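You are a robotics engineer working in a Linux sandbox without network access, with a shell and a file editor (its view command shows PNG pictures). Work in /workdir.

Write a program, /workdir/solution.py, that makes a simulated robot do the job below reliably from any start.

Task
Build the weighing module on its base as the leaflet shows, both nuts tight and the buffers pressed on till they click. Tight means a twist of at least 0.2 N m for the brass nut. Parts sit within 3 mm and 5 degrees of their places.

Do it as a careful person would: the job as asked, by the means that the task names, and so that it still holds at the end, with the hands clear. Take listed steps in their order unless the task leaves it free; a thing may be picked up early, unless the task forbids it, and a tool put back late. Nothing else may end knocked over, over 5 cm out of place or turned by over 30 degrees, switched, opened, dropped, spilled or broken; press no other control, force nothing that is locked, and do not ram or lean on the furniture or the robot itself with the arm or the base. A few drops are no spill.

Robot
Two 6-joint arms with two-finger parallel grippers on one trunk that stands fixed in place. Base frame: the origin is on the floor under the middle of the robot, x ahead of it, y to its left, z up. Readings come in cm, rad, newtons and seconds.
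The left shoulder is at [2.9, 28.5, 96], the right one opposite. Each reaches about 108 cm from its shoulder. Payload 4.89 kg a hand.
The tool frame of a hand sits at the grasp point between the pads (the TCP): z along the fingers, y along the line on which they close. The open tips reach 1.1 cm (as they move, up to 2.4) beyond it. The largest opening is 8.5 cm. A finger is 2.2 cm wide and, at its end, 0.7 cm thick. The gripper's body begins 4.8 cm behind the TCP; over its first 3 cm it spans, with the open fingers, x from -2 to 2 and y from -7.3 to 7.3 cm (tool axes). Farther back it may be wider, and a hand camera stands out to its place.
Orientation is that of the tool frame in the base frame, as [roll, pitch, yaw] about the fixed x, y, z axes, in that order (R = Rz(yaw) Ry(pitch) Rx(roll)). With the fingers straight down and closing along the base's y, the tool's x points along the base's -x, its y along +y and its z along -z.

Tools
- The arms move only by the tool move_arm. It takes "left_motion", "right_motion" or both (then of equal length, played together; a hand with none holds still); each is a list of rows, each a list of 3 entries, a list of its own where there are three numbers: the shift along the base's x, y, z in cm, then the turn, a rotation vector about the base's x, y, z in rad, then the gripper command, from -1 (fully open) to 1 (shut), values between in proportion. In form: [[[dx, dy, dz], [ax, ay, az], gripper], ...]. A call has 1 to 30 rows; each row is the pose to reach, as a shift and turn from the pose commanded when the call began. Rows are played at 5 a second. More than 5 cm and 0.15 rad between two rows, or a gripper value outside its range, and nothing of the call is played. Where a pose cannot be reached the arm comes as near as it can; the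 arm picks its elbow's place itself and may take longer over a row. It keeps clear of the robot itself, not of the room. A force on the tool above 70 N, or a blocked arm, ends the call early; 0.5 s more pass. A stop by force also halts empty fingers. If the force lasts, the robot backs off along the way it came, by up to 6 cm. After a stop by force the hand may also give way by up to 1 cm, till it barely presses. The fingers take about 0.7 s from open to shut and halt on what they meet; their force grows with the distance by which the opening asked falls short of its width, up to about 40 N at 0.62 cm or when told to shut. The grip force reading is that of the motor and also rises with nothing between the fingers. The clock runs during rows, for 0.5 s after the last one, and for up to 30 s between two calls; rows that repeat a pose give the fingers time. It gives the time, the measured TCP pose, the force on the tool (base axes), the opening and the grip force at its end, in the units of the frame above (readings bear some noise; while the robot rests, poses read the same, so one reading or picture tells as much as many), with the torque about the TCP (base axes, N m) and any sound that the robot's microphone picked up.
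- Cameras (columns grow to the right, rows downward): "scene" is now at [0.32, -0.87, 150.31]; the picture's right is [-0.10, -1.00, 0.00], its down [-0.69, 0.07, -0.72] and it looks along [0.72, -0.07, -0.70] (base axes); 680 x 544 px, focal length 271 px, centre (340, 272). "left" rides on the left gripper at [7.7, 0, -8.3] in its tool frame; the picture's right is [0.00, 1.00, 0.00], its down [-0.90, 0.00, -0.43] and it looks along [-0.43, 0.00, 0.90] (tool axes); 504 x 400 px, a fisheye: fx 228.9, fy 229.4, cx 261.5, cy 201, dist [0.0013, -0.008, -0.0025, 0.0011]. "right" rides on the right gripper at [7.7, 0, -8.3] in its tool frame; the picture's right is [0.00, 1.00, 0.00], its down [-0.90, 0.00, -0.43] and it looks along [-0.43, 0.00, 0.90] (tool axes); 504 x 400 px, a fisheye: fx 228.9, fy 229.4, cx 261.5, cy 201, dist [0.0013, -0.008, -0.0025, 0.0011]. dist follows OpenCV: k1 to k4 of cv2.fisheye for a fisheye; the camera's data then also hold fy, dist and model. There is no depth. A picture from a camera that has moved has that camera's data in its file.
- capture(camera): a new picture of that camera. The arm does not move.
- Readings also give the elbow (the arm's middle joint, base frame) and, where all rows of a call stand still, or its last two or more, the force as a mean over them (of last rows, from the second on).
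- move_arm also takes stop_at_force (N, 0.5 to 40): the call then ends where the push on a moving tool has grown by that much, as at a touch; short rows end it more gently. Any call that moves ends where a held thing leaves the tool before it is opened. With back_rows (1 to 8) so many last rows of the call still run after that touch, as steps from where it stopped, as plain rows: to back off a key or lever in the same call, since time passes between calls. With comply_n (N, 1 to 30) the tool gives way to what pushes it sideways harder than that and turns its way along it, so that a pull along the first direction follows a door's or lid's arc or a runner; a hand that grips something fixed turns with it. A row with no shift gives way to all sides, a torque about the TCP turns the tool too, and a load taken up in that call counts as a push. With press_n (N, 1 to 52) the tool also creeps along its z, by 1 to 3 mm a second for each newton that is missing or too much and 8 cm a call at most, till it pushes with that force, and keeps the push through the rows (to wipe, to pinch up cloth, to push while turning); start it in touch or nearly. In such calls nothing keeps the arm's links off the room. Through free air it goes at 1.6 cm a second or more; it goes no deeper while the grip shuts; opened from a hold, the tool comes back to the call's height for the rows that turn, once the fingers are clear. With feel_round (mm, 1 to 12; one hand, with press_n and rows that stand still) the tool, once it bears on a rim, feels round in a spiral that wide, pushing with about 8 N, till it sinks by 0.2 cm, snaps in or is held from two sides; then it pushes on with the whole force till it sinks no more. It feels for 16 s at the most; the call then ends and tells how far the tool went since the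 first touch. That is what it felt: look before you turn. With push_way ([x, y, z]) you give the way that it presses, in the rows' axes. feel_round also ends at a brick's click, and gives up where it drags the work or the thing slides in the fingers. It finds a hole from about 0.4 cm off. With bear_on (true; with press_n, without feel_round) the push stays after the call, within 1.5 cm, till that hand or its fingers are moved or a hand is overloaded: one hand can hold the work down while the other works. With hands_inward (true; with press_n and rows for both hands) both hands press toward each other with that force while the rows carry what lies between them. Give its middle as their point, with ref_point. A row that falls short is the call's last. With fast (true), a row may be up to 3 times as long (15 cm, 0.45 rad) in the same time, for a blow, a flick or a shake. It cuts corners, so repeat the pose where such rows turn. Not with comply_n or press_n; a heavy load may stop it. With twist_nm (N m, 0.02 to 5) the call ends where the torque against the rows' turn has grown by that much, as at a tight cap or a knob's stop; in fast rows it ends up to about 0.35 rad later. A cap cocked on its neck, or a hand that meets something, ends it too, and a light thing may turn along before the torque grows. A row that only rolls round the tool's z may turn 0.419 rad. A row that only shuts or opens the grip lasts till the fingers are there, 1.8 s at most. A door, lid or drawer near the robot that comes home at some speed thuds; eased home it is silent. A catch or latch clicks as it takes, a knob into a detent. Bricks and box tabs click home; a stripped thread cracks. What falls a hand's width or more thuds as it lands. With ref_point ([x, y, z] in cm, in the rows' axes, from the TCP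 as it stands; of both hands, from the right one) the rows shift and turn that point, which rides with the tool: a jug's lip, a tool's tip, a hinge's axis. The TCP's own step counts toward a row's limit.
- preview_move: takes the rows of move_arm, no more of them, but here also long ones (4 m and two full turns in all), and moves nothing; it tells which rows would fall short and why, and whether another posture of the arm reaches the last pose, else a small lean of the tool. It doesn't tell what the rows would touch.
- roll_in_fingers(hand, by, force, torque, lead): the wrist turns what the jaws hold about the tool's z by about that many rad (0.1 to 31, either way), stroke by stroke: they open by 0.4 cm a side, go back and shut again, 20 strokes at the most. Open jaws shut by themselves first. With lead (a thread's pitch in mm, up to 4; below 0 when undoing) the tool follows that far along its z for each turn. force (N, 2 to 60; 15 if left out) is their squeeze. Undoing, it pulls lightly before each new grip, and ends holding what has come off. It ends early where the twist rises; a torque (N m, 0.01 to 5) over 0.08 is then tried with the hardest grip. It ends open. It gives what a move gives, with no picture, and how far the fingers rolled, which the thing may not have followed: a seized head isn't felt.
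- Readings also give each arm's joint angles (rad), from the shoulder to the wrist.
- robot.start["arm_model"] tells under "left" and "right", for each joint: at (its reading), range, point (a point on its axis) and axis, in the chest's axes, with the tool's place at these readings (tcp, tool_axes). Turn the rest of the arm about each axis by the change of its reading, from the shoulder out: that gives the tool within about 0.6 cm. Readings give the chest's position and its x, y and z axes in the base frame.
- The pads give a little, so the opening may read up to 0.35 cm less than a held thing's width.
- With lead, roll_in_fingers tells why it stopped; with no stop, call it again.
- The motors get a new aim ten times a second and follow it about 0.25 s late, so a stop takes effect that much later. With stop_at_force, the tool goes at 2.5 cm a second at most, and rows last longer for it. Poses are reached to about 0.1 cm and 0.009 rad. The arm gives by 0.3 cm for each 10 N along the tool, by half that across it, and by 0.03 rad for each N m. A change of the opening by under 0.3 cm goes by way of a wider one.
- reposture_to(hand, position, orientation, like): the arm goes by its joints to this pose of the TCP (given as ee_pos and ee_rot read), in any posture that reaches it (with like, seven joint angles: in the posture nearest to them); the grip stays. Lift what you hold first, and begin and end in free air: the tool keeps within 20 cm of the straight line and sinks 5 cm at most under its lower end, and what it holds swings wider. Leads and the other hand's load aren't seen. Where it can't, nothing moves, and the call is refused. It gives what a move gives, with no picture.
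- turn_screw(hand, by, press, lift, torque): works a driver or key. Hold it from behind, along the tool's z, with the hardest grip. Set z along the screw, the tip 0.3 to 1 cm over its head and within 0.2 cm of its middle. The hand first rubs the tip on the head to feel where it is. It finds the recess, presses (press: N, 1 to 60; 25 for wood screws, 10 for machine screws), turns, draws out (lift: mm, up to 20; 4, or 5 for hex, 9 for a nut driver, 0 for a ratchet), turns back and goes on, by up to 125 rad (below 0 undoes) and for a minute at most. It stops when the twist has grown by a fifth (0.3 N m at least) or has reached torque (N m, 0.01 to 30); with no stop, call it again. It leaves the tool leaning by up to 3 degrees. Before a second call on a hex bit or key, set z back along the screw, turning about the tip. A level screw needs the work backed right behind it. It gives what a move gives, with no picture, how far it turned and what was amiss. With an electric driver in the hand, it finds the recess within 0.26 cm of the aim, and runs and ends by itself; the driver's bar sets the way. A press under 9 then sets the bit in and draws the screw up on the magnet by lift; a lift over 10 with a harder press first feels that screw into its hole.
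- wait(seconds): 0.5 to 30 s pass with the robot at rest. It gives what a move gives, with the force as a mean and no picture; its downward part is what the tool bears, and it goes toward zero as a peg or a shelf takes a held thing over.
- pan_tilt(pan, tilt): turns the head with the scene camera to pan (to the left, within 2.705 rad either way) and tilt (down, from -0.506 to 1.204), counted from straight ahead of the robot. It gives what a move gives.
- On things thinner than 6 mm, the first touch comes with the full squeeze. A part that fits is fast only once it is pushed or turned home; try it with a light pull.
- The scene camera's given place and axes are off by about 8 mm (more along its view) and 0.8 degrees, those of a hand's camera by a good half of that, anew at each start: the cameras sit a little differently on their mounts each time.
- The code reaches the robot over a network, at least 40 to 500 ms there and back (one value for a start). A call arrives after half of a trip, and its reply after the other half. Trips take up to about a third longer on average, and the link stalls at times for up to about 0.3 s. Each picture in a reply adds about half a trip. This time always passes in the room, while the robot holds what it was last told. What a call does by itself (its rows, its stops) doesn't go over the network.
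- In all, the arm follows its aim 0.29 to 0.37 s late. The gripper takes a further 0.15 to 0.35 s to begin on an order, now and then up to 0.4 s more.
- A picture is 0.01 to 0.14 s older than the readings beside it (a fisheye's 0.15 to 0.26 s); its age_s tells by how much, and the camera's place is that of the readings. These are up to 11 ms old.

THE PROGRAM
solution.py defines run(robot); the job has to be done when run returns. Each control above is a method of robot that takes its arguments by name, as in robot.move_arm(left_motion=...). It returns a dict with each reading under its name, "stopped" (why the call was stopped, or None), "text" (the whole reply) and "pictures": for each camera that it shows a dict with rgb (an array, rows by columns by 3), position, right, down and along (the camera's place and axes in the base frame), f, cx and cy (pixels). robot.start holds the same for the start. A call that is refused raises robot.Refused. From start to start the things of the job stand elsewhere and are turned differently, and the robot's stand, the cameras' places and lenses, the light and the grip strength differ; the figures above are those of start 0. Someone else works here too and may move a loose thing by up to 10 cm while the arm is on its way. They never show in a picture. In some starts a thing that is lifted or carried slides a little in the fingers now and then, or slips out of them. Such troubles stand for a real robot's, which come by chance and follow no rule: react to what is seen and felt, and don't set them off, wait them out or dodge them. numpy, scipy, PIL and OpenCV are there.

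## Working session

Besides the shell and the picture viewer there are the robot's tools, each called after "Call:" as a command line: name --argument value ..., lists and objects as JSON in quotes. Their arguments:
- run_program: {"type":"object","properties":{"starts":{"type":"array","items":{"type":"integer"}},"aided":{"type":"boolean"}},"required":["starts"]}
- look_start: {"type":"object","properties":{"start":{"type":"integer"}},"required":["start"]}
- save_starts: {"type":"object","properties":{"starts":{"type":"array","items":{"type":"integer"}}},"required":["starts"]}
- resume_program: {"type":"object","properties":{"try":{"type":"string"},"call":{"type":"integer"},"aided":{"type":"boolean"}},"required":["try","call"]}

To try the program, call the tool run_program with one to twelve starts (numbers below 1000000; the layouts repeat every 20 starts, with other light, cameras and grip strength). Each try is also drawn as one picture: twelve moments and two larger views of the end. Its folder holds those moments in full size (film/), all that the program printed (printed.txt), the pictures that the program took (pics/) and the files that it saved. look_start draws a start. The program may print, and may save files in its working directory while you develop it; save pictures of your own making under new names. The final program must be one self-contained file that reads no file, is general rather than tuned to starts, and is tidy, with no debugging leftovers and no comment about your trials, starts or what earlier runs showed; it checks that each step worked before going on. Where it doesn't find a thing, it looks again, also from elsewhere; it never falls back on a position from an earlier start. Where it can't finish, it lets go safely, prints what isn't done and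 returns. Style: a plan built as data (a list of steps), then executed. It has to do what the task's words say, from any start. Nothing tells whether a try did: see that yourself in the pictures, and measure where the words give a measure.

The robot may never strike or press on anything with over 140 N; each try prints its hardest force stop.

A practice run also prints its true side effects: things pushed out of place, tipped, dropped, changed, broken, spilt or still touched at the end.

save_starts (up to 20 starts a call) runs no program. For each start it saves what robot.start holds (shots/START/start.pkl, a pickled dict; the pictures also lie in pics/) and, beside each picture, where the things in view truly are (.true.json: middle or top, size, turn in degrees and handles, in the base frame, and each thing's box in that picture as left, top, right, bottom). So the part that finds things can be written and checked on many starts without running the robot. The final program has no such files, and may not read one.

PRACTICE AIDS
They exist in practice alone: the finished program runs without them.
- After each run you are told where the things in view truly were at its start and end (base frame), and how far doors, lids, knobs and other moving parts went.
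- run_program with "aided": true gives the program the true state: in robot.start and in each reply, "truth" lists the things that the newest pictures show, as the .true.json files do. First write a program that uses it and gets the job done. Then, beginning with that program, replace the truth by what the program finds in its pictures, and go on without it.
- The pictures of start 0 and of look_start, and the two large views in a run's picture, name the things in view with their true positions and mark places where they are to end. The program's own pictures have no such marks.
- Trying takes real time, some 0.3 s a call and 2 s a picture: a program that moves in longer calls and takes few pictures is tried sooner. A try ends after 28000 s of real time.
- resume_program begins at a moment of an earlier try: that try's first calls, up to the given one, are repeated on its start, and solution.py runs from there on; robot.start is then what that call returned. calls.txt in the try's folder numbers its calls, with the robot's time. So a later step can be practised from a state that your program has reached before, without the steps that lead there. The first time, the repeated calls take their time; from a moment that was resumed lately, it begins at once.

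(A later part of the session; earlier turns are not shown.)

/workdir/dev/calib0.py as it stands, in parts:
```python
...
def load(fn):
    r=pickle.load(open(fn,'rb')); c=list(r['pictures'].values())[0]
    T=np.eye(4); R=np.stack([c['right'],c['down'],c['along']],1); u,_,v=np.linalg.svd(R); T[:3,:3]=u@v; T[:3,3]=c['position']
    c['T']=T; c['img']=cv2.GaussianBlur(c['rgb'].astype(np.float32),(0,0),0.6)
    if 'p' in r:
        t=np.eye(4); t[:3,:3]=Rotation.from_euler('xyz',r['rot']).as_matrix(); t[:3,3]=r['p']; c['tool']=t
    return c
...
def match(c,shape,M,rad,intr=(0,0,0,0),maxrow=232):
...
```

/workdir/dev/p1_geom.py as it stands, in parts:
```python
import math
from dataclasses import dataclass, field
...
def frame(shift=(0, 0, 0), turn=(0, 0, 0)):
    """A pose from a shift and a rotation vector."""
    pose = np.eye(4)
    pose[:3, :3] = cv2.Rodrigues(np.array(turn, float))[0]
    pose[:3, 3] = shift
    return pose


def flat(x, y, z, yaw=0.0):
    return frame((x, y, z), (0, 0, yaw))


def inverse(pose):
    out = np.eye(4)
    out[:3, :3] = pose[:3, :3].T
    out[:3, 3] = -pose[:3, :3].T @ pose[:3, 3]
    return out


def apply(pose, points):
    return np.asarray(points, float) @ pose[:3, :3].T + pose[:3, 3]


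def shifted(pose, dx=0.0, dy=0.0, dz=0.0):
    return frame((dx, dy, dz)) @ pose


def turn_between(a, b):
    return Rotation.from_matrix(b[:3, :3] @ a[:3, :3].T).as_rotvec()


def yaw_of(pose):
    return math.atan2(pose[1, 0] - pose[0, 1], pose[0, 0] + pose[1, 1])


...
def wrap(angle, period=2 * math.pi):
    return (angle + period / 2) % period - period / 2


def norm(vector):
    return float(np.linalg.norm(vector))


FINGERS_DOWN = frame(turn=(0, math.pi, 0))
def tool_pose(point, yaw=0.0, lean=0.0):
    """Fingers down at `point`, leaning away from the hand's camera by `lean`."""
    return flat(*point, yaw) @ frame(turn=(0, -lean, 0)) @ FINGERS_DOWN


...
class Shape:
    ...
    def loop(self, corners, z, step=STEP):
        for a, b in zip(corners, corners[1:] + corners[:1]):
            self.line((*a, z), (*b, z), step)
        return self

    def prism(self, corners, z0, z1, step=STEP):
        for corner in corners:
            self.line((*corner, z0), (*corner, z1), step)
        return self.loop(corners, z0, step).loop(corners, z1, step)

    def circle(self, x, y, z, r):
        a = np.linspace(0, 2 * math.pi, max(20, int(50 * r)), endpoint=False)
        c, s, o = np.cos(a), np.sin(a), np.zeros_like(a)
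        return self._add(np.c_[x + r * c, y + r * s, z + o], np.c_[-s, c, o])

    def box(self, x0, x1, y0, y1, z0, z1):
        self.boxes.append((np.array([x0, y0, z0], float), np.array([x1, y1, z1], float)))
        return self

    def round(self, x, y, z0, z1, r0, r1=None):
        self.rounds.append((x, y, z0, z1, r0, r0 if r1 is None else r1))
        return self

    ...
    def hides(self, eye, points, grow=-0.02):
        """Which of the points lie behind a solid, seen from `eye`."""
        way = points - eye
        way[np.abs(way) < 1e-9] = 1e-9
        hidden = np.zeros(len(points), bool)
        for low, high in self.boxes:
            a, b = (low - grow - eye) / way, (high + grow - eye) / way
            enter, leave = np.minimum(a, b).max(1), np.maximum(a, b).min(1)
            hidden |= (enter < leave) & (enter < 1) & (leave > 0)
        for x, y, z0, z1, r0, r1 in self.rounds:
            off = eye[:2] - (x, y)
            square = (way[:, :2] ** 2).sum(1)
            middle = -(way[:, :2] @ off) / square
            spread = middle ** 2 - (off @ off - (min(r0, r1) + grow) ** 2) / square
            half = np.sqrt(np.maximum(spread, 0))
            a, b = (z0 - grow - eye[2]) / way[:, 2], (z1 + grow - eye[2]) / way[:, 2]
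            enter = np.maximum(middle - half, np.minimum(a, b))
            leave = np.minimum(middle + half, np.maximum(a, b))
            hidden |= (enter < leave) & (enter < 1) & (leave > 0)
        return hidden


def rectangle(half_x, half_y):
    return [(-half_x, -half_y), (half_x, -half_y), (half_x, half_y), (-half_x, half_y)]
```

View /workdir/v/z.png

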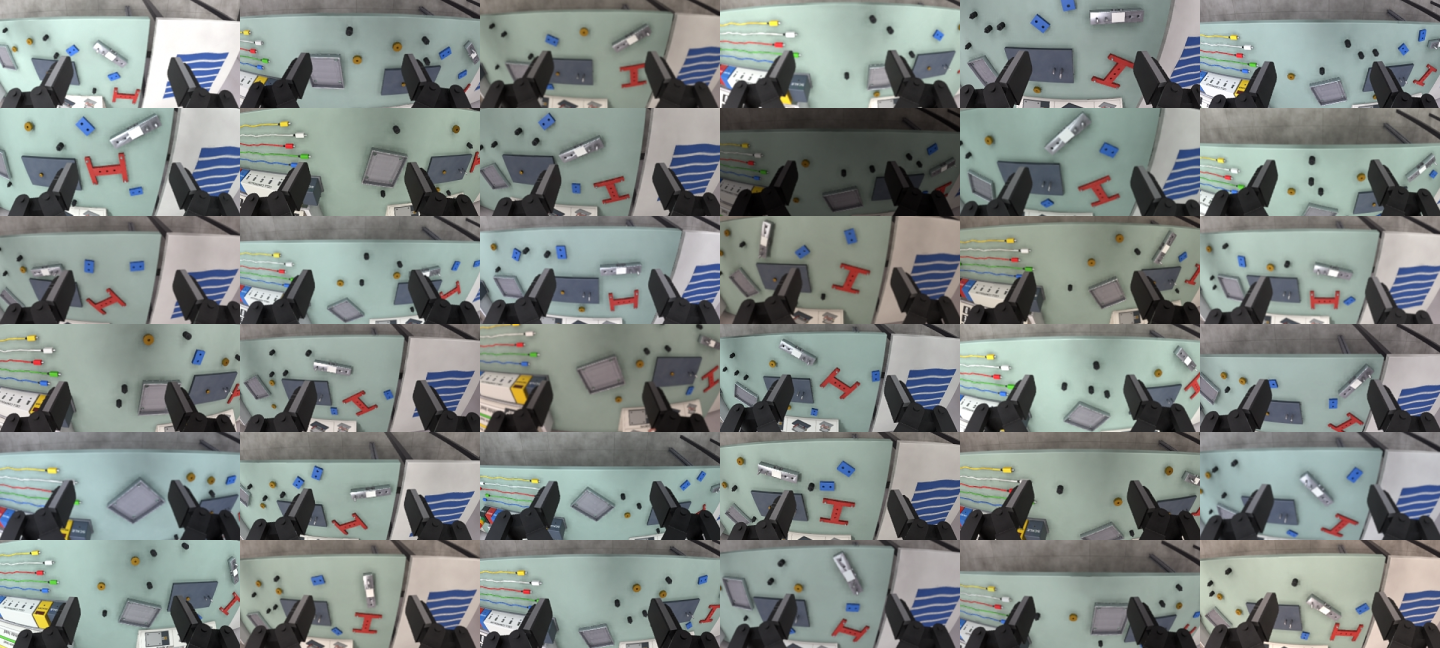

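```bash
cd /workdir/dev && python3 - <<'E'
s=open('p1_geom.py').read()
s=s.replace('''        return hidden


def rectangle''','''        return hidden

    def shelters(self, points, margin):
        """Which of the points lie in or under a solid, or within `margin` of that."""
        inside = np.zeros(len(points), bool)
        for low, high in self.boxes:
            inside |= (points < high + margin).all(1) & (points[:, :2] > low[:2] - margin).all(1)
        for x, y, _, z1, r0, r1 in self.rounds:
            near = np.hypot(points[:, 0] - x, points[:, 1] - y) < max(r0, r1) + margin
            inside |= near & (points[:, 2] < z1 + margin)
        return inside

    def bounds(self):
        corners = [corner for box in self.boxes for corner in box]
        for x, y, z0, z1, r0, r1 in self.rounds:
            corners += [(x - max(r0, r1), y - max(r0, r1), z0), (x + max(r0, r1), y + max(r0, r1), z1)]
        return np.min(corners, 0), np.max(corners, 0)


def rectangle''')
open('p1_geom.py','w').write(s)
E
cat > p2_parts.py <<'E'
# ----------------------------------------------------------------------------
# The parts. Each has its foot at z = 0 and its length along x.
# ----------------------------------------------------------------------------

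PIN, HOLE = 0.3, 0.355
CORNERS = [(x, y) for x in (5.0, -5.0) for y in (4.5, -4.5)]


@dataclass(eq=False)
class Kind:
    name: str
    colour: str
    shape: Shape
    period: float                                # turn about z that changes nothing; 0 if round
    outline: Shape = None                        # the solid that shows in the kind's colour
    falls: list = field(default_factory=list)    # other ways in which it can come to rest

    def __post_init__(self):
        self.outline = self.outline or self.shape
        self.low, self.high = self.shape.bounds()
        self.middle = (self.low + self.high) / 2
        self.radius = norm(self.high[:2])


def slab(half_x, half_y, z0, z1, step=Shape.STEP):
    return Shape().prism(rectangle(half_x, half_y), z0, z1, step).box(-half_x, half_x, -half_y, half_y, z0, z1)


def base_kind():
    shape = slab(10.5, 6.5, 0.33, 1.3, 0.3)
    shape.round(-7.2, 0, 1.3, 5.5, PIN).round(-5.0, 0, 1.3, 3.8, PIN).round(3.2, 0, 1.3, 2.3, 0.65)
    return Kind("base", "slate", shape, 2 * math.pi, slab(10.5, 6.5, 0.33, 1.3, 0.3))


def spacer_kind():
    shape = slab(2.2, 1.5, 0, 1.0).circle(-1.1, 0, 1.0, HOLE).circle(1.1, 0, 1.0, HOLE)
    return Kind("spacer block", "blue", shape, math.pi)


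def cell_kind():
    shape = Shape().loop(rectangle(6.7, 1.5), 2.2).box(-6.7, 6.7, -1.5, 1.5, 0, 2.2)
    shape.circle(-5.3, 0, 2.2, HOLE).circle(-3.1, 0, 2.2, HOLE)
    shape.round(3.1, 0, 2.2, 3.7, PIN).round(5.3, 0, 2.2, 5.1, PIN)
    top = Shape().loop(rectangle(6.7, 1.5), 2.2).box(-6.7, 6.7, -1.5, 1.5, 2.19, 2.2)
    return Kind("load cell", "steel", shape, 2 * math.pi, top)


def nut_kind():
    shape = Shape().round(0, 0, 0.55, 1.6, 1.325).round(0, 0, 0, 0.39, 0.6)
    shape.circle(0, 0, 0.55, 1.325).circle(0, 0, 1.6, 1.325).circle(0, 0, 1.6, 0.32)
    return Kind("brass nut", "brass", shape, 0)


def carrier_kind():
    half = [(-5.8, -5.4), (-4.2, -5.4), (-4.2, -1.5), (4.2, -1.5), (4.2, -5.4), (5.8, -5.4)]
    corners = half + [(-x, -y) for x, y in half]
    shape, outline = Shape(), Shape()
    for body in (shape, outline):
        body.prism(corners, 0, 1.0, 0.22).box(-5.8, 5.8, -1.5, 1.5, 0, 1.0)
        body.box(-5.8, -4.2, -5.4, 5.4, 0, 1.0).box(4.2, 5.8, -5.4, 5.4, 0, 1.0)
    for x in (-2.2, 0, 2.2):
        shape.circle(x, 0, 1.0, HOLE)
    for x, y in CORNERS:
        shape.round(x, y, 1.0, 1.9, PIN)
    return Kind("pan carrier", "red", shape, math.pi, outline)


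def buffer_kind():
    shape = Shape().round(0, 0, 0, 2.1, 0.89).round(0, 0, 2.1, 3.1, 0.54, 0.21)
    shape.circle(0, 0, 0, 0.89).circle(0, 0, 2.1, 0.89).circle(0, 0, 3.1, 0.21)
    return Kind("pan buffer", "black", shape, 0)


def pan_kind():
    shape = Shape().loop(rectangle(7, 6), 2.0, 0.3).loop(rectangle(6.7, 5.7), 2.0, 0.3).box(-7, 7, -6, 6, 0, 0.3)
    for side in (-1, 1):
        shape.box(*sorted((6.7 * side, 7 * side)), -6, 6, 0, 2.0).box(-7, 7, *sorted((5.7 * side, 6 * side)), 0, 2.0)
    for x, y in CORNERS:
        shape.circle(x, y, 0.3, 0.59)
    rim = Shape().loop(rectangle(7, 6), 2.0, 0.3).box(-7, 7, -6, 6, 1.99, 2.0)
    return Kind("weighing pan", "steel", shape, math.pi, rim)


BASE, SPACER, CELL, NUT = base_kind(), spacer_kind(), cell_kind(), nut_kind()
CARRIER, BUFFER, PAN = carrier_kind(), buffer_kind(), pan_kind()
LOOSE_KINDS = (PAN, CELL, CARRIER, SPACER, NUT, BUFFER)


@dataclass(eq=False)
class Part:
    kind: Kind
    pose: np.ndarray
    score: float = 1.0

    @property
    def centre(self):
        return apply(self.pose, self.kind.middle)


def distance(a, b):
    return math.hypot(a[0] - b[0], a[1] - b[1])


# ----------------------------------------------------------------------------
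# The gripper, in the tool frame
# ----------------------------------------------------------------------------

FULL_OPENING = 8.5


def tip_reach(opening):
    """How far the fingertips reach beyond the TCP; they swing on an arc."""
    return 0.95 * math.sqrt(5.7 ** 2 - (opening / 2 - 0.55) ** 2) - 3.01


def finger_shape(opening):
    tip, shape = tip_reach(opening), Shape()
    for side in (-1, 1):
        for half_x, y0, y1, z0, z1 in ((1.1, 0, 0.75, 3.75, 0), (0.8, 0.7, 1.5, 4, 0.8), (1.9, 0.2, 2.6, 7, 3.2)):
            span = sorted((side * (opening / 2 + y0), side * (opening / 2 + y1)))
            shape.box(-half_x, half_x, *span, tip - z0, tip - z1)
    return shape


E
cat > p3_vision.py <<'E'
# ----------------------------------------------------------------------------
# Pictures
# ----------------------------------------------------------------------------


def ramp(value, low, high):
    return np.clip((value - low) / (high - low), 0, 1)


def sample(image, pixels, mode=cv2.INTER_LINEAR):
    pixels = pixels.astype(np.float32)
    if pixels.ndim == 2:
        return sample(image, pixels[:, None], mode)[:, 0]
    return cv2.remap(image, pixels[..., 0], pixels[..., 1], mode, borderMode=cv2.BORDER_REPLICATE)


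def picture_pose(picture):
    axes = np.stack([picture["right"], picture["down"], picture["along"]], 1)
    return frame(picture["position"], Rotation.from_matrix(axes).as_rotvec())


class Camera:
    """A hand's camera: its given mount, the correction of that mount, and the bench's hue in it."""

    def __init__(self, picture, tool):
        self.mount = inverse(tool) @ picture_pose(picture)
        self.correction = np.eye(4)
        self.hue = None


class View:
    """A fisheye picture, its colours divided by that of the bench."""

    LAST_CLEAR_ROW = 288

    def __init__(self, picture, camera, opening, bench_points):
        self.lens, self.camera, self.fingers = picture, camera, finger_shape(opening)
        self.given = picture_pose(picture)
        self.tool = self.given @ inverse(camera.mount)
        rgb = cv2.GaussianBlur(np.asarray(picture["rgb"], np.float32), (0, 0), 0.6)
        self.image = rgb / self._bench_colour(rgb, bench_points)
        logs = np.log(cv2.GaussianBlur(self.image, (0, 0), 0.6) + 0.05)
        self.redness, self.blueness = logs[..., 0] - logs[..., 1], logs[..., 2] - logs[..., 1]
        self.lightness = logs.mean(2)
        self.maps = {}

    def _bench_colour(self, rgb, bench_points):
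        colours = sample(rgb, self.pixels(bench_points[self.shows(bench_points)].reshape(-1, 3))) + 1
        hues = np.log(colours[:, [0, 2]] / colours[:, 1:2])
        hue = np.median(hues, 0) if self.camera.hue is None else self.camera.hue
        alike = np.ones(len(hues), bool)
        for width in (0.09, 0.06, 0.04):
            near = np.linalg.norm(hues - hue, axis=1) < width
            if near.sum() >= 10:
                alike, hue = near, np.median(hues[near], 0)
        self.camera.hue = hue
        return (np.median(colours[alike, 1]) * np.exp([hue[0], 0, hue[1]])).astype(np.float32)

    @property
    def pose(self):
        return self.given @ self.camera.correction

    def project(self, points):
        """Pixels of points that are given in the camera's frame."""
        x, y, z = points[..., 0], points[..., 1], points[..., 2]
        off_axis = np.hypot(x, y) + 1e-9
        angle = np.arctan2(off_axis, z)
        k, a2 = self.lens["dist"], angle * angle
        scale = angle * (1 + a2 * (k[0] + a2 * (k[1] + a2 * (k[2] + a2 * k[3])))) / off_axis
        return np.stack([self.lens["cx"] + self.lens["f"] * scale * x, self.lens["cy"] + self.lens["fy"] * scale * y], -1)

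    def pixels(self, points):
        return self.project(apply(inverse(self.pose), points))

    def shows(self, points, others=()):
        """Which points are in the picture and behind neither the fingers nor the other parts."""
        u, v = self.pixels(points).T
        clear = (v > 5) & (v < self.LAST_CLEAR_ROW) & (np.hypot(u - self.lens["cx"], v - self.lens["cy"]) < 232)
        for shape, pose, grow in [(self.fingers, self.tool, 0.12)] + [(p.kind.shape, p.pose, -0.02) for p in others]:
            into = inverse(pose)
            clear &= ~shape.hides(apply(into, self.pose[:3, 3]), apply(into, points), grow)
        return clear

    def tint(self, colour):
        """For each pixel, from 0 to 1, how much it is of that colour."""
        if colour not in self.maps:
            red, blue, light = self.redness, self.blueness, self.lightness
            pale = (1 - ramp(np.abs(red - blue), 0.3, 0.55)) * (1 - ramp(red - 0.1, 0.25, 0.5))
            self.maps[colour] = {
                "bench": lambda: (1 - ramp(np.hypot(red, blue), 0.05, 0.1)) * ramp(light, -0.9, -0.65),
                "blue": lambda: ramp(blue - red, 0.3, 0.7),
                "red": lambda: ramp(red + 0.5 * blue, 0.3, 0.7) * ramp(red - blue, 0.2, 0.4),
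                "brass": lambda: ramp(0.3 * red - blue, 0.15, 0.6) * (1 - ramp(red + 0.7 * blue, 0.2, 0.5)),
                "black": lambda: ramp(-light, 0.6, 1.1) * pale,
                "steel": lambda: ramp(red + 0.3 * blue, 0.03, 0.1) * pale * ramp(light, -1.15, -0.85),
                "slate": lambda: ramp(blue, 0.04, 0.13) * ramp(-light, 0.1, 0.35) * pale,
            }[colour]().astype(np.float32)
        return self.maps[colour]


# ----------------------------------------------------------------------------
# Fitting a part's edges to pictures
# ----------------------------------------------------------------------------


@dataclass
class Edges:
    """Edge points of a part as one picture would show them."""
    points: np.ndarray
    pixels: np.ndarray
    normals: np.ndarray     # across the edge in the picture; outward on the outline
    outer: np.ndarray
    share: float            # of the part's edge points, those that nothing else hides


def expected_edges(view, shape, pose, others):
    to_camera = inverse(view.pose) @ pose
    eye = inverse(to_camera)[:3, 3]
    points, tangents = shape.edges(eye)
    front = ~shape.hides(eye, points)
    points, tangents = points[front], tangents[front]
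    shown = view.shows(apply(pose, points), others)
    points, tangents = points[shown], tangents[shown]
    side = np.cross(points - eye, tangents)
    side *= 0.04 / (np.linalg.norm(side, axis=1, keepdims=True) + 1e-9)
    this, that = (shape.hides(eye, eye + 3 * (points + way - eye), 0) for way in (side, -side))
    side[this] *= -1
    pixels = view.project(apply(to_camera, points))
    along = view.project(apply(to_camera, points + 0.05 * tangents)) - pixels
    normals = along[:, ::-1] * (-1, 1) / (np.linalg.norm(along, axis=1, keepdims=True) + 1e-9)
    normals[((view.project(apply(to_camera, points + side)) - pixels) * normals).sum(1) < 0] *= -1
    return Edges(points, pixels, normals, this != that, shown.mean() if len(shown) else 0.0)


def find_steps(image, edges, reach, falling):
    """Across each edge point: where the picture changes most within `reach` pixels, and how strongly."""
    steps = np.arange(-reach - 1, reach + 1.01, 0.5)
    line = edges.pixels[:, None] + steps[None, :, None] * edges.normals[:, None]
    beside = (edges.normals[:, ::-1] * (-1, 1))[:, None]
    profile = sum(sample(image, line + k * beside, cv2.INTER_CUBIC) for k in (-0.8, 0, 0.8)) / 3
    change = profile[:, :-2] - profile[:, 2:]
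    if not falling:
        change = np.linalg.norm(change, axis=2) / np.sqrt(profile[:, 1:-1].mean(2) + 0.1)
    before, here, after = change[:, :-2], change[:, 1:-1], change[:, 2:]
    steps = steps[2:-2]
    peaks = np.where((here >= before) & (here >= after), here, 0) * np.exp(-0.5 * (steps / reach) ** 2)
    rows, best = np.arange(len(peaks)), peaks.argmax(1)
    before, here, after = before[rows, best], here[rows, best], after[rows, best]
    offset = steps[best] + 0.25 * (before - after) / np.minimum(before - 2 * here + after, -1e-6)
    return offset, np.where(peaks[rows, best] > 0, here, 0)


def crowded(edges):
    """Inner edge points that run too close beside another edge to be told from it."""
    apart = edges.pixels[None] - edges.pixels[:, None]
    across = np.abs((apart * edges.normals[:, None]).sum(2))
    close = (across > 0.7) & (across < 2.6) & (np.linalg.norm(apart, axis=2) < 4)
    return (close & (np.abs(edges.normals @ edges.normals.T) > 0.95)).any(1) & ~edges.outer


def match_edges(view, kind, pose, others, reach, by_colour):
    """The part's edge points, where the picture has them, their normals and their weights."""
    edges = expected_edges(view, kind.outline if by_colour or kind is BASE else kind.shape, pose, others)
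    if len(edges.points) < 4:
        return np.zeros((0, 3)), np.zeros((0, 2)), np.zeros((0, 2)), np.zeros(0)
    offset, strength = find_steps(view.tint(kind.colour) if by_colour else view.image, edges, reach, by_colour)
    weight = ramp(strength, 0.05, 0.2) if by_colour else ramp(strength, 0.025, 0.1)
    use = edges.outer if by_colour or kind in (BASE, BUFFER) else ~crowded(edges)
    found = edges.pixels + offset[:, None] * edges.normals
    return edges.points[use], found[use], edges.normals[use], weight[use]


COARSE = ((9, True), (6, True), (3.5, True), (2, False), (1.5, False))
FINE = ((3, True), (2, False), (1.5, False), (1.5, False))


def fit(views, kind, arrange, spread, stages, others=()):
    """Parameters x, within about `spread` of zero, for which the kind's edges match the views.

    arrange(x) gives the part's pose; it may also adjust the cameras.
    """
    x, prior = np.zeros(len(spread)), np.diag(1 / np.square(spread))
    for reach, by_colour in stages:
        pose = arrange(x)
        matches = [match_edges(view, kind, pose, others, reach, by_colour) for view in views]
        weight = np.concatenate([match[3] for match in matches])

        def misfit(x):
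            pose = arrange(x)
            return np.concatenate([((view.project(apply(inverse(view.pose) @ pose, points)) - found) * normals).sum(1)
                                   for view, (points, found, normals, _) in zip(views, matches)])

        error = misfit(x)
        slope = np.stack([(misfit(x + 1e-5 * unit) - error) / 1e-5 for unit in np.eye(len(x))], 1)
        step = np.zeros(len(x))
        for width in (1.0, 0.5, 0.3, 0.3):
            trust = (weight / (1 + ((error + slope @ step) / (width * reach)) ** 2))[:, None] * slope
            step = -np.linalg.solve(trust.T @ slope + prior, trust.T @ error + prior @ x)
        x = x + step
    return arrange(x)


def agreement(view, kind, pose, others=()):
    """From 0 to 1, how well the picture bears out the part at that pose; and the share of it in sight."""
    edges = expected_edges(view, kind.outline, pose, others)
    if edges.outer.sum() < 8:
        return 0.0, 0.0
    pixels, normals = edges.pixels[edges.outer], edges.normals[edges.outer]
    tint = view.tint(kind.colour)
    colour = np.clip(sample(tint, pixels - 2.2 * normals) - 0.7 * sample(tint, pixels + 2.2 * normals), 0, 1).mean()
    points, found, _, weight = match_edges(view, kind, pose, others, 2.5, False)
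    off = np.linalg.norm(found - view.pixels(apply(pose, points)), axis=1)
    edge = (weight * np.exp(-0.5 * (off / 0.9) ** 2)).sum() / max(len(off), 1)
    return math.sqrt(colour * edge), edges.share


def fit_standing(views, kind, pose, others=(), stages=COARSE, slide=1.0):
    """The pose of a part that may have slid and turned on what it stands on."""
    pivot = frame(apply(pose, kind.middle))
    upright_round = kind.period == 0 and abs(pose[2, 2]) > 0.99
    spread = (slide, slide, 1e-6 if upright_round else 0.2 * slide)
    return fit(views, kind, lambda x: pivot @ flat(x[0], x[1], 0, x[2]) @ inverse(pivot) @ pose, spread, stages, others)


# ----------------------------------------------------------------------------
# Finding parts on the bench
# ----------------------------------------------------------------------------

GRID = 0.2


def grid_points(x0, x1, y0, y1, z, step):
    x, y = np.meshgrid(np.arange(x0, x1 + 1e-6, step), np.arange(y0, y1 + 1e-6, step), indexing="ij")
    return np.stack([x, y, np.full_like(x, z)], -1)


def footprint_kernel(kind, rest, yaw):
    """Positive over what the part covers from above, negative on a ring round that."""
    half = GRID * math.ceil((norm(kind.high - kind.low) / 2 + 1.0) / GRID)
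    points = grid_points(-half, half, -half, half, -1, GRID)
    into = inverse(flat(0, 0, 0, yaw) @ rest)
    inside = kind.outline.hides(apply(into, (0, 0, 1e4)), apply(into, points.reshape(-1, 3)), 0).reshape(points.shape[:2])
    ring = (cv2.distanceTransform(np.uint8(~inside), cv2.DIST_L2, 3) * GRID < 1.0) & ~inside
    return (inside / inside.sum() - 0.8 * ring / ring.sum()).astype(np.float32)


def candidates(view, kind, rest, bench, region, others):
    """Poses at which the picture, laid onto the bench, has a patch of the kind's colour and form."""
    height = apply(rest, np.mean(kind.outline.bounds(), 0))[2]
    points = grid_points(*region, bench + height, GRID)
    shown = view.shows(points.reshape(-1, 3), others).reshape(points.shape[:2])
    tint = sample(view.tint(kind.colour), view.pixels(points)) * shown.astype(np.float32)
    if tint.max() < 0.5:
        return []
    round_ = kind.period == 0 and abs(rest[2, 2]) > 0.99
    yaws = [0.0] if round_ else np.arange(0, math.pi, math.pi / 18)
    scores = np.stack([cv2.filter2D(tint, -1, footprint_kernel(kind, rest, yaw), borderType=cv2.BORDER_CONSTANT) for yaw in yaws])
    best, found = scores.max(0), []
    while best.max() > 0.35 and len(found) < 8:
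        i, j = np.unravel_index(best.argmax(), best.shape)
        found.append(flat(*points[i, j, :2], bench, yaws[scores[:, i, j].argmax()]) @ rest)
        best[np.linalg.norm(points[..., :2] - points[i, j, :2], axis=2) < max(kind.radius, 1.6)] = 0
    return found


def ends_match(view, kind, pose, others):
    """How much of the load cell's holes and pins the picture has where this pose puts them."""
    points, found, _, weight = match_edges(view, kind, pose, others, 2, False)
    inner = (np.abs(points[:, 1]) < 1) & (np.abs(points[:, 0]) < 6.2)
    off = np.linalg.norm(found - view.pixels(apply(pose, points)), axis=1)
    return (weight * np.exp(-0.5 * off ** 2))[inner].sum() / max(inner.sum(), 1)


def detect(view, kind, bench, region, others=()):
    """The parts of a kind that the picture shows in a region (x0, x1, y0, y1) of the bench."""
    parts = []
    for rest in [np.eye(4)] + kind.falls:
        for pose in candidates(view, kind, rest, bench, region, others):
            ways = [pose, pose @ flat(0, 0, 0, math.pi)] if kind is CELL else [pose]
            ways = [fit_standing([view], kind, way, others) for way in ways]
            pose = max(ways, key=lambda way: ends_match(view, kind, way, others)) if kind is CELL else ways[0]
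            score, share = agreement(view, kind, pose, others)
            if score > 0.45 and share > 0.6:
                parts.append(Part(kind, pose, score))
    return best_apart(parts)


def best_apart(parts):
    """Of parts that would fill the same place, the best seen."""
    kept = []
    for part in sorted(parts, key=lambda part: -part.score):
        if all(distance(part.centre, other.centre) > 1.1 * part.kind.high[1] + 0.5 for other in kept):
            kept.append(part)
    return kept


E
cat > lib.py <<'E'
import glob,pickle,json,time,sys
for _f in sorted(glob.glob('/workdir/dev/p[0-9]_*.py')): exec(compile(open(_f).read(),_f,'exec'))
np.set_printoptions(precision=3,suppress=True,linewidth=170)
BP=grid_points(62,104,-60,24,74,1.0).reshape(-1,3)
def tool_of(r,h): return frame(r[h+'_ee_pos'],Rotation.from_euler('xyz',r[h+'_ee_rot']).as_rotvec())
def draw(view,parts,z=2,crop=True,pad=10):
    im=cv2.resize(np.clip(view.image*[130,150,140],0,255).astype(np.uint8)[:,:,::-1],None,fx=z,fy=z,interpolation=cv2.INTER_CUBIC); U=[]
    for p in parts:
        e=expected_edges(view,p.kind.shape,p.pose,()); U.append(e.pixels)
        for u in e.pixels: cv2.circle(im,(int((u[0]+.5)*z),int((u[1]+.5)*z)),1 if z>2 else 0,(0,255,255),-1)
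    if crop and U and len(np.vstack(U)):
        U=np.vstack(U); lo=np.maximum(U.min(0)-pad,0)*z; hi=(U.max(0)+pad)*z; im=im[int(lo[1]):int(hi[1]),int(lo[0]):int(hi[0])]
    return im[::-1,::-1]
def sheet(ims,cols,fn='/workdir/v/z.png'):
    h=max(i.shape[0] for i in ims); w=max(i.shape[1] for i in ims)
    out=np.zeros((h*((len(ims)+cols-1)//cols),w*cols,3),np.uint8)
    for k,i in enumerate(ims): out[k//cols*h:k//cols*h+i.shape[0],k%cols*w:k%cols*w+i.shape[1]]=i if i.ndim==3 else i[...,None]
    cv2.imwrite(fn,out)
E
cat > t1.py <<'E'
exec(open('/workdir/dev/lib.py').read())
import collections
S=collections.defaultdict(list); t0=time.time()
for s in range(20):
    st=pickle.load(open(f'/workdir/shots/{s}/start.pkl','rb'))
    for h in('left','right'):
        cam=Camera(st['pictures'][h],tool_of(st,h)); v=View(st['pictures'][h],cam,8.5,BP)
        T=json.load(open(f'/workdir/shots/{s}/pics/000_{h}.true.json'))['things']
        y=v.pose[1,3]; reg=(58,95,max(y-22,-60),min(y+22,28))
        for k in LOOSE_KINDS:
            D=detect(v,k,74,reg); tr=[t for t in T if t['name']==k.name]
            for p in D:
                t=min(tr,key=lambda t:distance(t['centre'],p.centre)) if tr else None
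                d=distance(t['centre'],p.centre) if t else 99
                if d>2: print('false',s,h,k.name,p.centre,round(p.score,2))
                else:
                    S[k.name].append(p.score)
                    e=wrap(yaw_of(p.pose)-np.radians(t['yaw']),k.period) if k.period else 0
                    if abs(e)>0.1: print('yaw',s,h,k.name,e,p.score)
            for t in tr:
                c=t['centre']
                if reg[0]+k.radius<c[0]<reg[1]-k.radius and reg[2]+k.radius<c[1]<reg[3]-k.radius and not any(distance(c,p.centre)<2 for p in D):
                    P=flat(c[0],c[1],74,np.radians(t['yaw'])); sc,sh=agreement(v,k,fit_standing([v],k,P))
                    if sh>0.8: print('miss',s,h,k.name,c,round(sc,2),round(sh,2))
for k,v in S.items(): print(k,len(v),np.percentile(v,[0,10,50,90]))
print(time.time()-t0)
E
python3 t1.py
```

```text
false 0 left load cell [81.604 27.82  76.55 ] 0.52
false 0 left load cell [65.774 27.929 76.55 ] 0.48
false 0 left load cell [57.849 13.296 76.55 ] 0.46
false 0 left pan buffer [74.243 27.649 75.55 ] 0.73
false 0 left pan buffer [58.985 27.863 75.55 ] 0.48
false 0 right load cell [ 58.18  -21.026  76.55 ] 0.47
false 0 right pan buffer [ 59.028 -13.694  75.55 ] 0.51
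false 1 left load cell [58.    12.188 76.55 ] 0.49
false 1 left load cell [57.942  5.98  76.55 ] 0.46
false 1 left pan buffer [58.773 20.489 75.55 ] 0.66
false 2 right load cell [ 58.466 -23.338  76.55 ] 0.47
false 2 right pan buffer [ 57.989 -17.346  75.55 ] 0.48
false 3 right load cell [ 81.126 -48.262  76.55 ] 0.55
false 3 right load cell [ 82.99  -39.686  76.55 ] 0.55
false 3 right load cell [ 77.172 -42.037  76.55 ] 0.55
false 3 right load cell [ 87.608 -44.519  76.55 ] 0.51
false 4 left load cell [85.657 28.077 76.55 ] 0.64
false 4 left pan buffer [62.867 27.856 75.55 ] 0.59
false 4 left pan buffer [91.089 -0.63  75.55 ] 0.54
false 4 left pan buffer [78.093 27.157 75.55 ] 0.46
false 4 right load cell [ 57.925 -20.998  76.55 ] 0.48
false 4 right load cell [ 57.709 -51.101  76.55 ] 0.45
false 4 right pan buffer [ 58.628 -12.653  75.55 ] 0.6
false 5 left load cell [65.681 27.35  76.55 ] 0.47
false 6 left load cell [79.216 23.112 76.55 ] 0.51
false 6 left load cell [70.963 23.123 76.55 ] 0.47
false 6 left pan buffer [59.836 22.219 75.55 ] 0.63
false 6 left pan buffer [73.822 22.814 75.55 ] 0.5
false 7 left load cell [57.674 12.197 76.55 ] 0.49
false 7 left pan buffer [58.391 20.253 75.55 ] 0.68
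false 8 left load cell [86.65  22.799 76.55 ] 0.74
false 8 left load cell [83.591 -5.577 76.55 ] 0.52
false 8 left pan buffer [81.208 -8.588 75.55 ] 0.61
false 8 left pan buffer [88.988 -9.377 75.55 ] 0.51
false 8 left pan buffer [87.233 -8.75  75.55 ] 0.49
false 8 right load cell [ 87.567 -35.063  76.55 ] 0.48
false 8 right load cell [ 85.309 -42.051  76.55 ] 0.47
false 9 left load cell [71.825 27.079 76.55 ] 0.49
false 9 left load cell [58.554 15.144 76.55 ] 0.48
false 9 left load cell [58.467  6.545 76.55 ] 0.46
false 9 left pan buffer [59.282 23.164 75.55 ] 0.64
false 9 left pan buffer [60.143 25.959 75.55 ] 0.6
false 10 left load cell [83.187 28.275 76.55 ] 0.54
false 10 left load cell [58.004 18.266 76.55 ] 0.48
false 10 left load cell [83.967 -1.107 76.55 ] 0.45
false 10 left pan buffer [58.642 25.725 75.55 ] 0.62
false 10 left pan buffer [76.032 28.096 75.55 ] 0.57
false 10 left pan buffer [60.541 27.509 75.55 ] 0.56
false 10 right load cell [ 81.596 -42.562  76.55 ] 0.55
false 10 right load cell [ 90.189 -39.432  76.55 ] 0.52
false 10 right load cell [ 88.337 -45.735  76.55 ] 0.49
false 11 left load cell [83.394 22.213 76.55 ] 0.64
false 11 left load cell [78.02  22.248 76.55 ] 0.54
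false 11 left load cell [71.032 22.274 76.55 ] 0.5
false 11 left load cell [57.84  11.619 76.55 ] 0.46
false 11 left pan buffer [58.601 19.433 75.55 ] 0.66
false 11 left pan buffer [75.923 21.724 75.55 ] 0.58
false 11 left pan buffer [60.438 21.336 75.55 ] 0.53
false 11 right pan buffer [ 58.631 -25.622  75.55 ] 0.55
false 12 left load cell [70.503 27.277 76.55 ] 0.48
false 12 left load cell [62.329 15.077 76.55 ] 0.46
false 12 left pan buffer [58.431 19.432 75.55 ] 0.6
false 12 left pan buffer [63.301 26.005 75.55 ] 0.49
false 12 right load cell [ 78.017 -48.478  76.55 ] 0.55
false 12 right load cell [ 77.898 -41.06   76.55 ] 0.49
false 12 right pan buffer [ 62.252 -27.6    75.55 ] 0.45
false 13 left load cell [81.63  18.078 76.55 ] 0.48
false 13 left pan buffer [76.177 17.38  75.55 ] 0.58
false 13 left pan buffer [58.5   13.314 75.55 ] 0.54
false 13 left pan buffer [63.649 17.006 75.55 ] 0.52
false 14 left load cell [71.295 27.629 76.55 ] 0.53
false 14 left load cell [66.099 27.598 76.55 ] 0.47
false 14 left pan buffer [60.082 26.747 75.55 ] 0.56
false 14 left pan buffer [59.065 23.972 75.55 ] 0.54
false 15 left load cell [57.819 15.341 76.55 ] 0.47
false 15 left pan buffer [59.3  25.71 75.55] 0.59
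false 15 left pan buffer [58.421 23.056 75.55 ] 0.58
false 15 right load cell [ 87.687 -31.387  76.55 ] 0.57
false 15 right load cell [ 91.051 -38.03   76.55 ] 0.56
false 15 right pan buffer [ 93.351 -57.341  75.55 ] 0.57
false 16 left load cell [82.102 27.424 76.55 ] 0.68
false 16 left load cell [75.82  27.423 76.55 ] 0.59
false 16 left load cell [66.124 27.423 76.55 ] 0.51
false 16 left load cell [58.198 17.576 76.55 ] 0.47
false 16 left pan buffer [58.879 24.917 75.55 ] 0.55
false 16 left pan buffer [60.425 26.305 75.55 ] 0.48
false 16 right load cell [ 57.805 -28.672  76.55 ] 0.48
yaw 17 left load cell -3.132763154834644 0.7775750562103252
false 17 left load cell [71.369 27.249 76.55 ] 0.5
false 17 left load cell [58.416 15.265 76.55 ] 0.46
false 17 left load cell [66.461 27.205 76.55 ] 0.46
false 17 left pan buffer [58.959 23.237 75.55 ] 0.55
false 18 left load cell [57.66  15.327 76.55 ] 0.48
false 18 left load cell [57.675  6.759 76.55 ] 0.47
false 18 left load cell [65.565 27.791 76.55 ] 0.46
false 18 left pan buffer [58.388 23.398 75.55 ] 0.64
false 18 left pan buffer [59.296 26.304 75.55 ] 0.53
false 19 left load cell [71.216 27.737 76.55 ] 0.51
false 19 left load cell [66.428 27.707 76.55 ] 0.5
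false 19 left pan buffer [58.493 23.756 75.55 ] 0.56
load cell 18 [0.721 0.762 0.8   0.838]
spacer block 25 [0.762 0.873 0.913 0.959]
brass nut 22 [0.923 0.932 0.973 0.984]
pan buffer 53 [0.579 0.724 0.868 0.937]
pan carrier 6 [0.758 0.797 0.863 0.92 ]
weighing pan 6 [0.557 0.576 0.695 0.763]
27.721789836883545
```

```bash
cd /workdir && ls dev runs
```

```text
dev:
c1.py
c2.py
c3.py
c4.py
calib0.py
cam.py
col.py
lib.py
motion0.py
p1_geom.py
p2_parts.py
p3_vision.py
t1.py

runs:
002_start2
003_start0
004_start0
```

```bash
cd /workdir/dev && python3 - <<'E'
s=open('p3_vision.py').read()
s=s.replace('''def fit_standing(''','''def bench_around(view, kind, pose, others):
    """The share of bare bench just outside the part's outline."""
    edges = expected_edges(view, kind.shape if kind is not BASE else kind.outline, pose, others)
    scale = view.lens["f"] / norm(pose[:3, 3] - view.pose[:3, 3])
    around = (edges.pixels + (2 + 0.5 * scale) * edges.normals)[edges.outer]
    return float(sample(view.tint("bench"), around).mean()) if len(around) else 0.0


def fit_standing(''')
s=s.replace('''            if score > 0.45 and share > 0.6:
''','''            if score > 0.45 and share > 0.6 and bench_around(view, kind, pose, others) > 0.5:
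''')
open('p3_vision.py','w').write(s)
E
cat > p4_arm.py <<'E'
# ----------------------------------------------------------------------------
# An arm
# ----------------------------------------------------------------------------


class Arm:
    ROW_SHIFT, ROW_TURN = 4.0, 0.14
    WRIST_LIMIT = 2.92

    def __init__(self, robot, name):
        self.robot, self.name, self.reply = robot, name, robot.start
        self.aim, self.grip, self.sounds = self.pose, -1.0, []
        self.camera = Camera(robot.start["pictures"][name], self.pose)
        model = robot.start["arm_model"][name]
        points, axes = np.array(model["point"]), np.array(model["axis"])

        def link(a, b):
            return norm(np.cross(points[b] - points[a], axes[1]))

        self.shoulder = points[0] + robot.start["chest position"]
        self.span = link(1, 3) + link(3, 4)
        self.wrist_link = link(4, 6) if link(5, 6) < 1 else abs((points[6] - points[5]) @ axes[5])
        self.hand_length = norm(np.cross(np.array(model["tcp"]) - points[5], axes[5]))
        self.side_step = float((points[5] - points[0]) @ axes[1])

    def read(self, name):
        return self.reply[f"{self.name}_{name}"]

    @property
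    def pose(self):
        return frame(self.read("ee_pos"), Rotation.from_euler("xyz", self.read("ee_rot")).as_rotvec())

    @property
    def opening(self):
        return self.read("grip_width")

    def posture(self, pose):
        """For a tool pose: the length left in the arm, the arm's heading and the wrist's roll."""
        fingers = pose[:3, 2]
        wrist = pose[:3, 3] - self.hand_length * fingers - self.shoulder
        heading = math.atan2(wrist[1], wrist[0]) - math.asin(self.side_step / max(math.hypot(*wrist[:2]), 20))
        across = np.array([-math.sin(heading), math.cos(heading), 0])
        outward = np.cross(fingers, across)
        outward /= norm(outward)
        slack = self.span - norm(wrist - self.side_step * across - self.wrist_link * outward)
        return slack, heading, math.atan2(pose[:3, 1] @ -outward, pose[:3, 0] @ -outward)

    def reaches(self, pose, slack=0.7):
        left, _, roll = self.posture(pose)
        return left > slack and abs(roll) < self.WRIST_LIMIT

    def unwound(self, pose):
        """A tool pose as position, lean and the yaw that the wrist gets to without passing its stop."""
        axis = np.cross((0, 0, -1), pose[:3, 2])
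        lean = axis / (norm(axis) + 1e-12) * math.acos(np.clip(-pose[2, 2], -1, 1))
        yaw = yaw_of(frame(turn=-lean) @ pose @ inverse(FINGERS_DOWN))
        _, heading, roll = self.posture(pose)
        return np.r_[pose[:3, 3], lean, heading + roll + wrap(yaw - heading - roll)]

    def path(self, start, goal, pace=1.0):
        """The poses of the rows from one tool pose to another."""
        a, b = self.unwound(start), self.unwound(goal)
        turn = math.hypot(norm(b[3:6] - a[3:6]), b[6] - a[6]) * 1.05
        count = math.ceil(max(norm(b[:3] - a[:3]) / (self.ROW_SHIFT * pace), turn / self.ROW_TURN, 1e-3))
        return [frame(p[:3], p[3:6]) @ flat(0, 0, 0, p[6]) @ FINGERS_DOWN for p in np.linspace(a, b, count + 1)[1:]]

    def take(self, reply):
        self.reply = reply
        return reply

    def play(self, poses, **options):
        """Go through the poses, in as few calls as may be; a call that is stopped is the last."""
        while poses:
            batch, poses = poses[:20], poses[20:]
            rows = [[(pose[:3, 3] - self.aim[:3, 3]).tolist(), turn_between(self.aim, pose).tolist(), self.grip] for pose in batch]
            self.take(self.robot.move_arm(**{f"{self.name}_motion": rows}, **options))
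            self.aim = batch[-1]
            off = self.pose[:3, 3] - self.aim[:3, 3]
            if self.reply["stopped"] or norm(off) > 0.3 or norm(turn_between(self.aim, self.pose)) > 0.025:
                self.aim = self.pose
            elif not options and not poses:
                self.aim = frame(0.3 * off + self.aim[:3, 3], Rotation.from_matrix(self.aim[:3, :3]).as_rotvec())
            if self.reply["stopped"]:
                break
        return self.reply

    def move(self, *goals, pace=1.0, **options):
        poses = []
        for start, goal in zip((self.aim,) + goals, goals):
            poses += self.path(start, goal, pace)
        return self.play(poses + [poses[-1]], **options)

    def lift(self, height, **options):
        return self.move(shifted(self.aim, dz=height), **options)

    def set_opening(self, opening):
        """Ask for an opening (with the next move); 0 shuts the fingers."""
        self.grip = float(np.clip(1 - 2 * opening / FULL_OPENING, -1, 1))

    def work_fingers(self, opening):
        self.set_opening(opening)
        return self.play([self.aim] * 3)


E
cat > p5_bench.py <<'E'
# ----------------------------------------------------------------------------
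# What stands on the bench, and where the gripper has room
# ----------------------------------------------------------------------------

WORK_AREA = (58.0, 112.0, -72.0, 34.0)     # the stretch in front of the robot that is searched
USUAL_BENCH_HEIGHT = 74.0                  # a first guess; the base's edges give the true one


def surface_points(shape, step=0.8):
    """Points all over the sides and underside of a shape's solids."""
    boxes = shape.boxes + [(np.array([x - r, y - r, z0]), np.array([x + r, y + r, z1])) for x, y, z0, z1, r, _ in shape.rounds]
    clouds = []
    for low, high in boxes:
        spans = [np.linspace(a, b, max(2, math.ceil((b - a) / step) + 1)) for a, b in zip(low, high)]
        cloud = np.stack(np.meshgrid(*spans, indexing="ij"), -1).reshape(-1, 3)
        clouds.append(cloud[((cloud == low) | (cloud == high)).sum(1) >= 2])
    return np.vstack(clouds)


HAND_BODY = surface_points(
    Shape().box(-2, 2, -7.3, 7.3, -7.8, -4.8).box(-3.8, 3.8, -6.5, 6.5, -12, -7.8).box(-4, 4, -4, 4, -30, -12).box(3, 10, -2.2, 2.2, -12, -7), 1.3)


@functools.lru_cache(None)
def gripper_points(opening):
    return np.vstack([surface_points(finger_shape(opening)), HAND_BODY])


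@functools.lru_cache(None)
def part_points(kind):
    return surface_points(kind.shape)


class Bench:
    MAP_STEP = 0.5
    MAP_AREA = (45.0, 130.0, -95.0, 50.0)

    def __init__(self):
        self.z = USUAL_BENCH_HEIGHT
        self.base, self.loose, self.built = None, [], []
        self.to_edge = self.to_tall = None

    @property
    def module(self):
        return [self.base] + self.built

    def points(self):
        return grid_points(*WORK_AREA, self.z, 1.0).reshape(-1, 3)

    def map_out(self, views):
        """Find the bench's edge, and whatever stands on it that is none of the parts."""
        points = grid_points(*self.MAP_AREA, self.z, self.MAP_STEP)
        bare, other = np.zeros(points.shape[:2], bool), np.zeros(points.shape[:2], bool)
        for view in views:
            shown = view.shows(points.reshape(-1, 3), self.module + self.loose).reshape(bare.shape)
            shown &= np.linalg.norm(points - view.pose[:3, 3], axis=2) < 62
            tint = sample(view.tint("bench"), view.pixels(points))
            bare |= shown & (tint > 0.5)
            other |= shown & (tint < 0.5)
        _, labels = cv2.connectedComponents(cv2.morphologyEx(np.uint8(bare), cv2.MORPH_OPEN, np.ones((3, 3))))
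        top = labels == 1 + np.bincount(labels.ravel())[1:].argmax()
        hull = cv2.fillConvexPoly(np.zeros(bare.shape, np.uint8), cv2.convexHull(cv2.findNonZero(np.uint8(top))), 1)
        self.to_edge = cv2.distanceTransform(hull, cv2.DIST_L2, 5) * self.MAP_STEP
        tall = cv2.morphologyEx(np.uint8(other & ~bare & (self.to_edge > 1.5)), cv2.MORPH_OPEN, np.ones((5, 5)))
        _, labels, stats, _ = cv2.connectedComponentsWithStats(tall)
        tall = (labels > 0) & (stats[labels, cv2.CC_STAT_AREA] * self.MAP_STEP ** 2 > 220)
        self.to_tall = cv2.distanceTransform(np.uint8(~tall), cv2.DIST_L2, 5) * self.MAP_STEP

    def look_up(self, chart, points):
        cells = np.rint((np.atleast_2d(points)[:, :2] - self.MAP_AREA[::2]) / self.MAP_STEP).astype(int)
        cells = np.clip(cells, 0, np.array(chart.shape) - 1)
        return chart[cells[:, 0], cells[:, 1]]

    def is_free(self, points, margin, but=()):
        """Whether the points keep `margin` from all that stands on the bench."""
        if self.to_tall is not None:
            leaning_back = 0.2 * (points[:, 2] - self.z)
            if (self.look_up(self.to_tall, points - leaning_back[:, None] * (1, 0, 0)) < margin + 0.5).any():
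                return False
        for part in self.module + self.loose:
            if part in but:
                continue
            size, centre = norm(part.kind.high - part.kind.middle) + margin, part.centre
            near = points[(np.abs(points[:, :2] - centre[:2]) < size).all(1) & (points[:, 2] < centre[2] + size)]
            if len(near) and part.kind.shape.shelters(apply(inverse(part.pose), near), margin).any():
                return False
        return True

    def room(self, tool, opening, but=()):
        """Roughly how far the gripper stays from everything else; 0 if it does not fit."""
        points = apply(tool, gripper_points(round(opening, 1)))
        if points[:, 2].min() < self.z + 0.02:
            return 0.0
        return next((margin for margin in (1.0, 0.5, 0.2) if self.is_free(points, margin, but)), 0.0)

    def add_sightings(self, view, region):
        """Bring the list of loose parts up to date with a picture of that region."""
        seen = []
        for kind in LOOSE_KINDS:
            found = detect(view, kind, self.z, region, self.module)
            seen += [part for part in found if not any(covers(other, part.centre) for other in seen + [self.base])]
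        kept = [part for part in self.loose
                if not any(covers(new, part.centre) or covers(part, new.centre) for new in seen) and not self.is_gone(view, part)]
        self.loose = kept + seen
        return seen

    def is_gone(self, view, part):
        """Whether the picture shows bare bench where the part was."""
        points = part.centre + np.array([[0, 0, 0], [0.5, 0, 0], [-0.5, 0, 0], [0, 0.5, 0], [0, -0.5, 0]])
        return view.shows(points).all() and sample(view.tint("bench"), view.pixels(points)).mean() > 0.6


def covers(part, point):
    local = apply(inverse(part.pose), point)
    if part.kind is PAN or part.kind is CARRIER:
        local[2] = 0.2
    return bool(part.kind.shape.shelters(local[None] * (1, 1, 0), 0.3)[0]) and distance(part.centre, point) < part.kind.radius + 1


def region_about(point, half):
    return point[0] - half, point[0] + half, point[1] - half, point[1] + half


E
sed -i 's/^import math$/import functools\nimport math/' p1_geom.py
cat > t2.py <<'E'
exec(open('/workdir/dev/lib.py').read())
class R: start=pickle.load(open('/workdir/shots/2/start.pkl','rb'))
for h in('left','right'):
    a=Arm(R,h); print(a.shoulder,a.span,a.wrist_link,a.hand_length,a.side_step,a.posture(a.pose),R.start[h+'_joint angles'])
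    print(a.camera.mount, a.unwound(a.pose))
    for y in(1,2.5,-2.9): print(a.posture(tool_pose((70,0,80),y,0.3)),a.unwound(tool_pose((70,0,80),y,0.3)))
print(Arm(R,'left').posture(tool_pose((93.63,18.56,89.98))))
print(len(gripper_points(4.0)))
E
python3 t2.py
```

```text
[ 6.01 42.   96.  ] 81.70250025040575 10.011047000000005 24.210491172675905 -13.399751000000006 (16.167245698117725, -0.40791034696593975, 0.40850306457769614) [0.408, 0.534, 0.0, 1.281, 1.815, 1.571, 0.408]
[[ 0.    -0.903 -0.43   7.72 ]
 [ 1.     0.    -0.    -0.   ]
 [ 0.    -0.43   0.903 -8.31 ]
 [ 0.     0.     0.     1.   ]] [64.64   2.08  98.93   0.001  0.     0.     0.001]
(15.577724034643879, -0.4989052787382464, 1.4955566459518381) [70.     0.    80.     0.252 -0.162  0.     1.   ]
(7.995728929893801, -0.4252062156195693, 2.9345909694327323) [70.    0.   80.    0.18  0.24  0.    2.5 ]
(10.277958968232667, -0.3515140038048642, -2.5694763763855626) [70.     0.    80.    -0.072  0.291  0.    -2.9  ]
[  6.01 -42.    96.  ] 81.69572805743105 9.998384999999997 24.210145905869823 13.398696 (33.34695874213632, -0.21782572452299925, 0.2182331080537888) [-0.218, -0.037, 0.0, 1.878, 1.841, 1.571, -0.218]
[[ 0.    -0.903 -0.43   7.63 ]
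 [ 1.    -0.     0.001  0.028]
 [-0.001 -0.43   0.903 -8.33 ]
 [ 0.     0.     0.     1.   ]] [ 54.03  -38.92  103.82   -0.001  -0.     -0.      0.   ]
(22.44062927451455, 0.34684672155670776, 0.6312401047507706) [70.     0.    80.     0.252 -0.162  0.     1.   ]
(12.841800210136185, 0.32605172429244805, 2.1954614094495755) [70.    0.   80.    0.18  0.24  0.    2.5 ]
(8.325906485114686, 0.3907457741561932, 2.9990092584047043) [70.     0.    80.    -0.072  0.291  0.     3.383]
(-0.041980716910032356, -0.11311987228386805, 0.11311987228386805)
516
```

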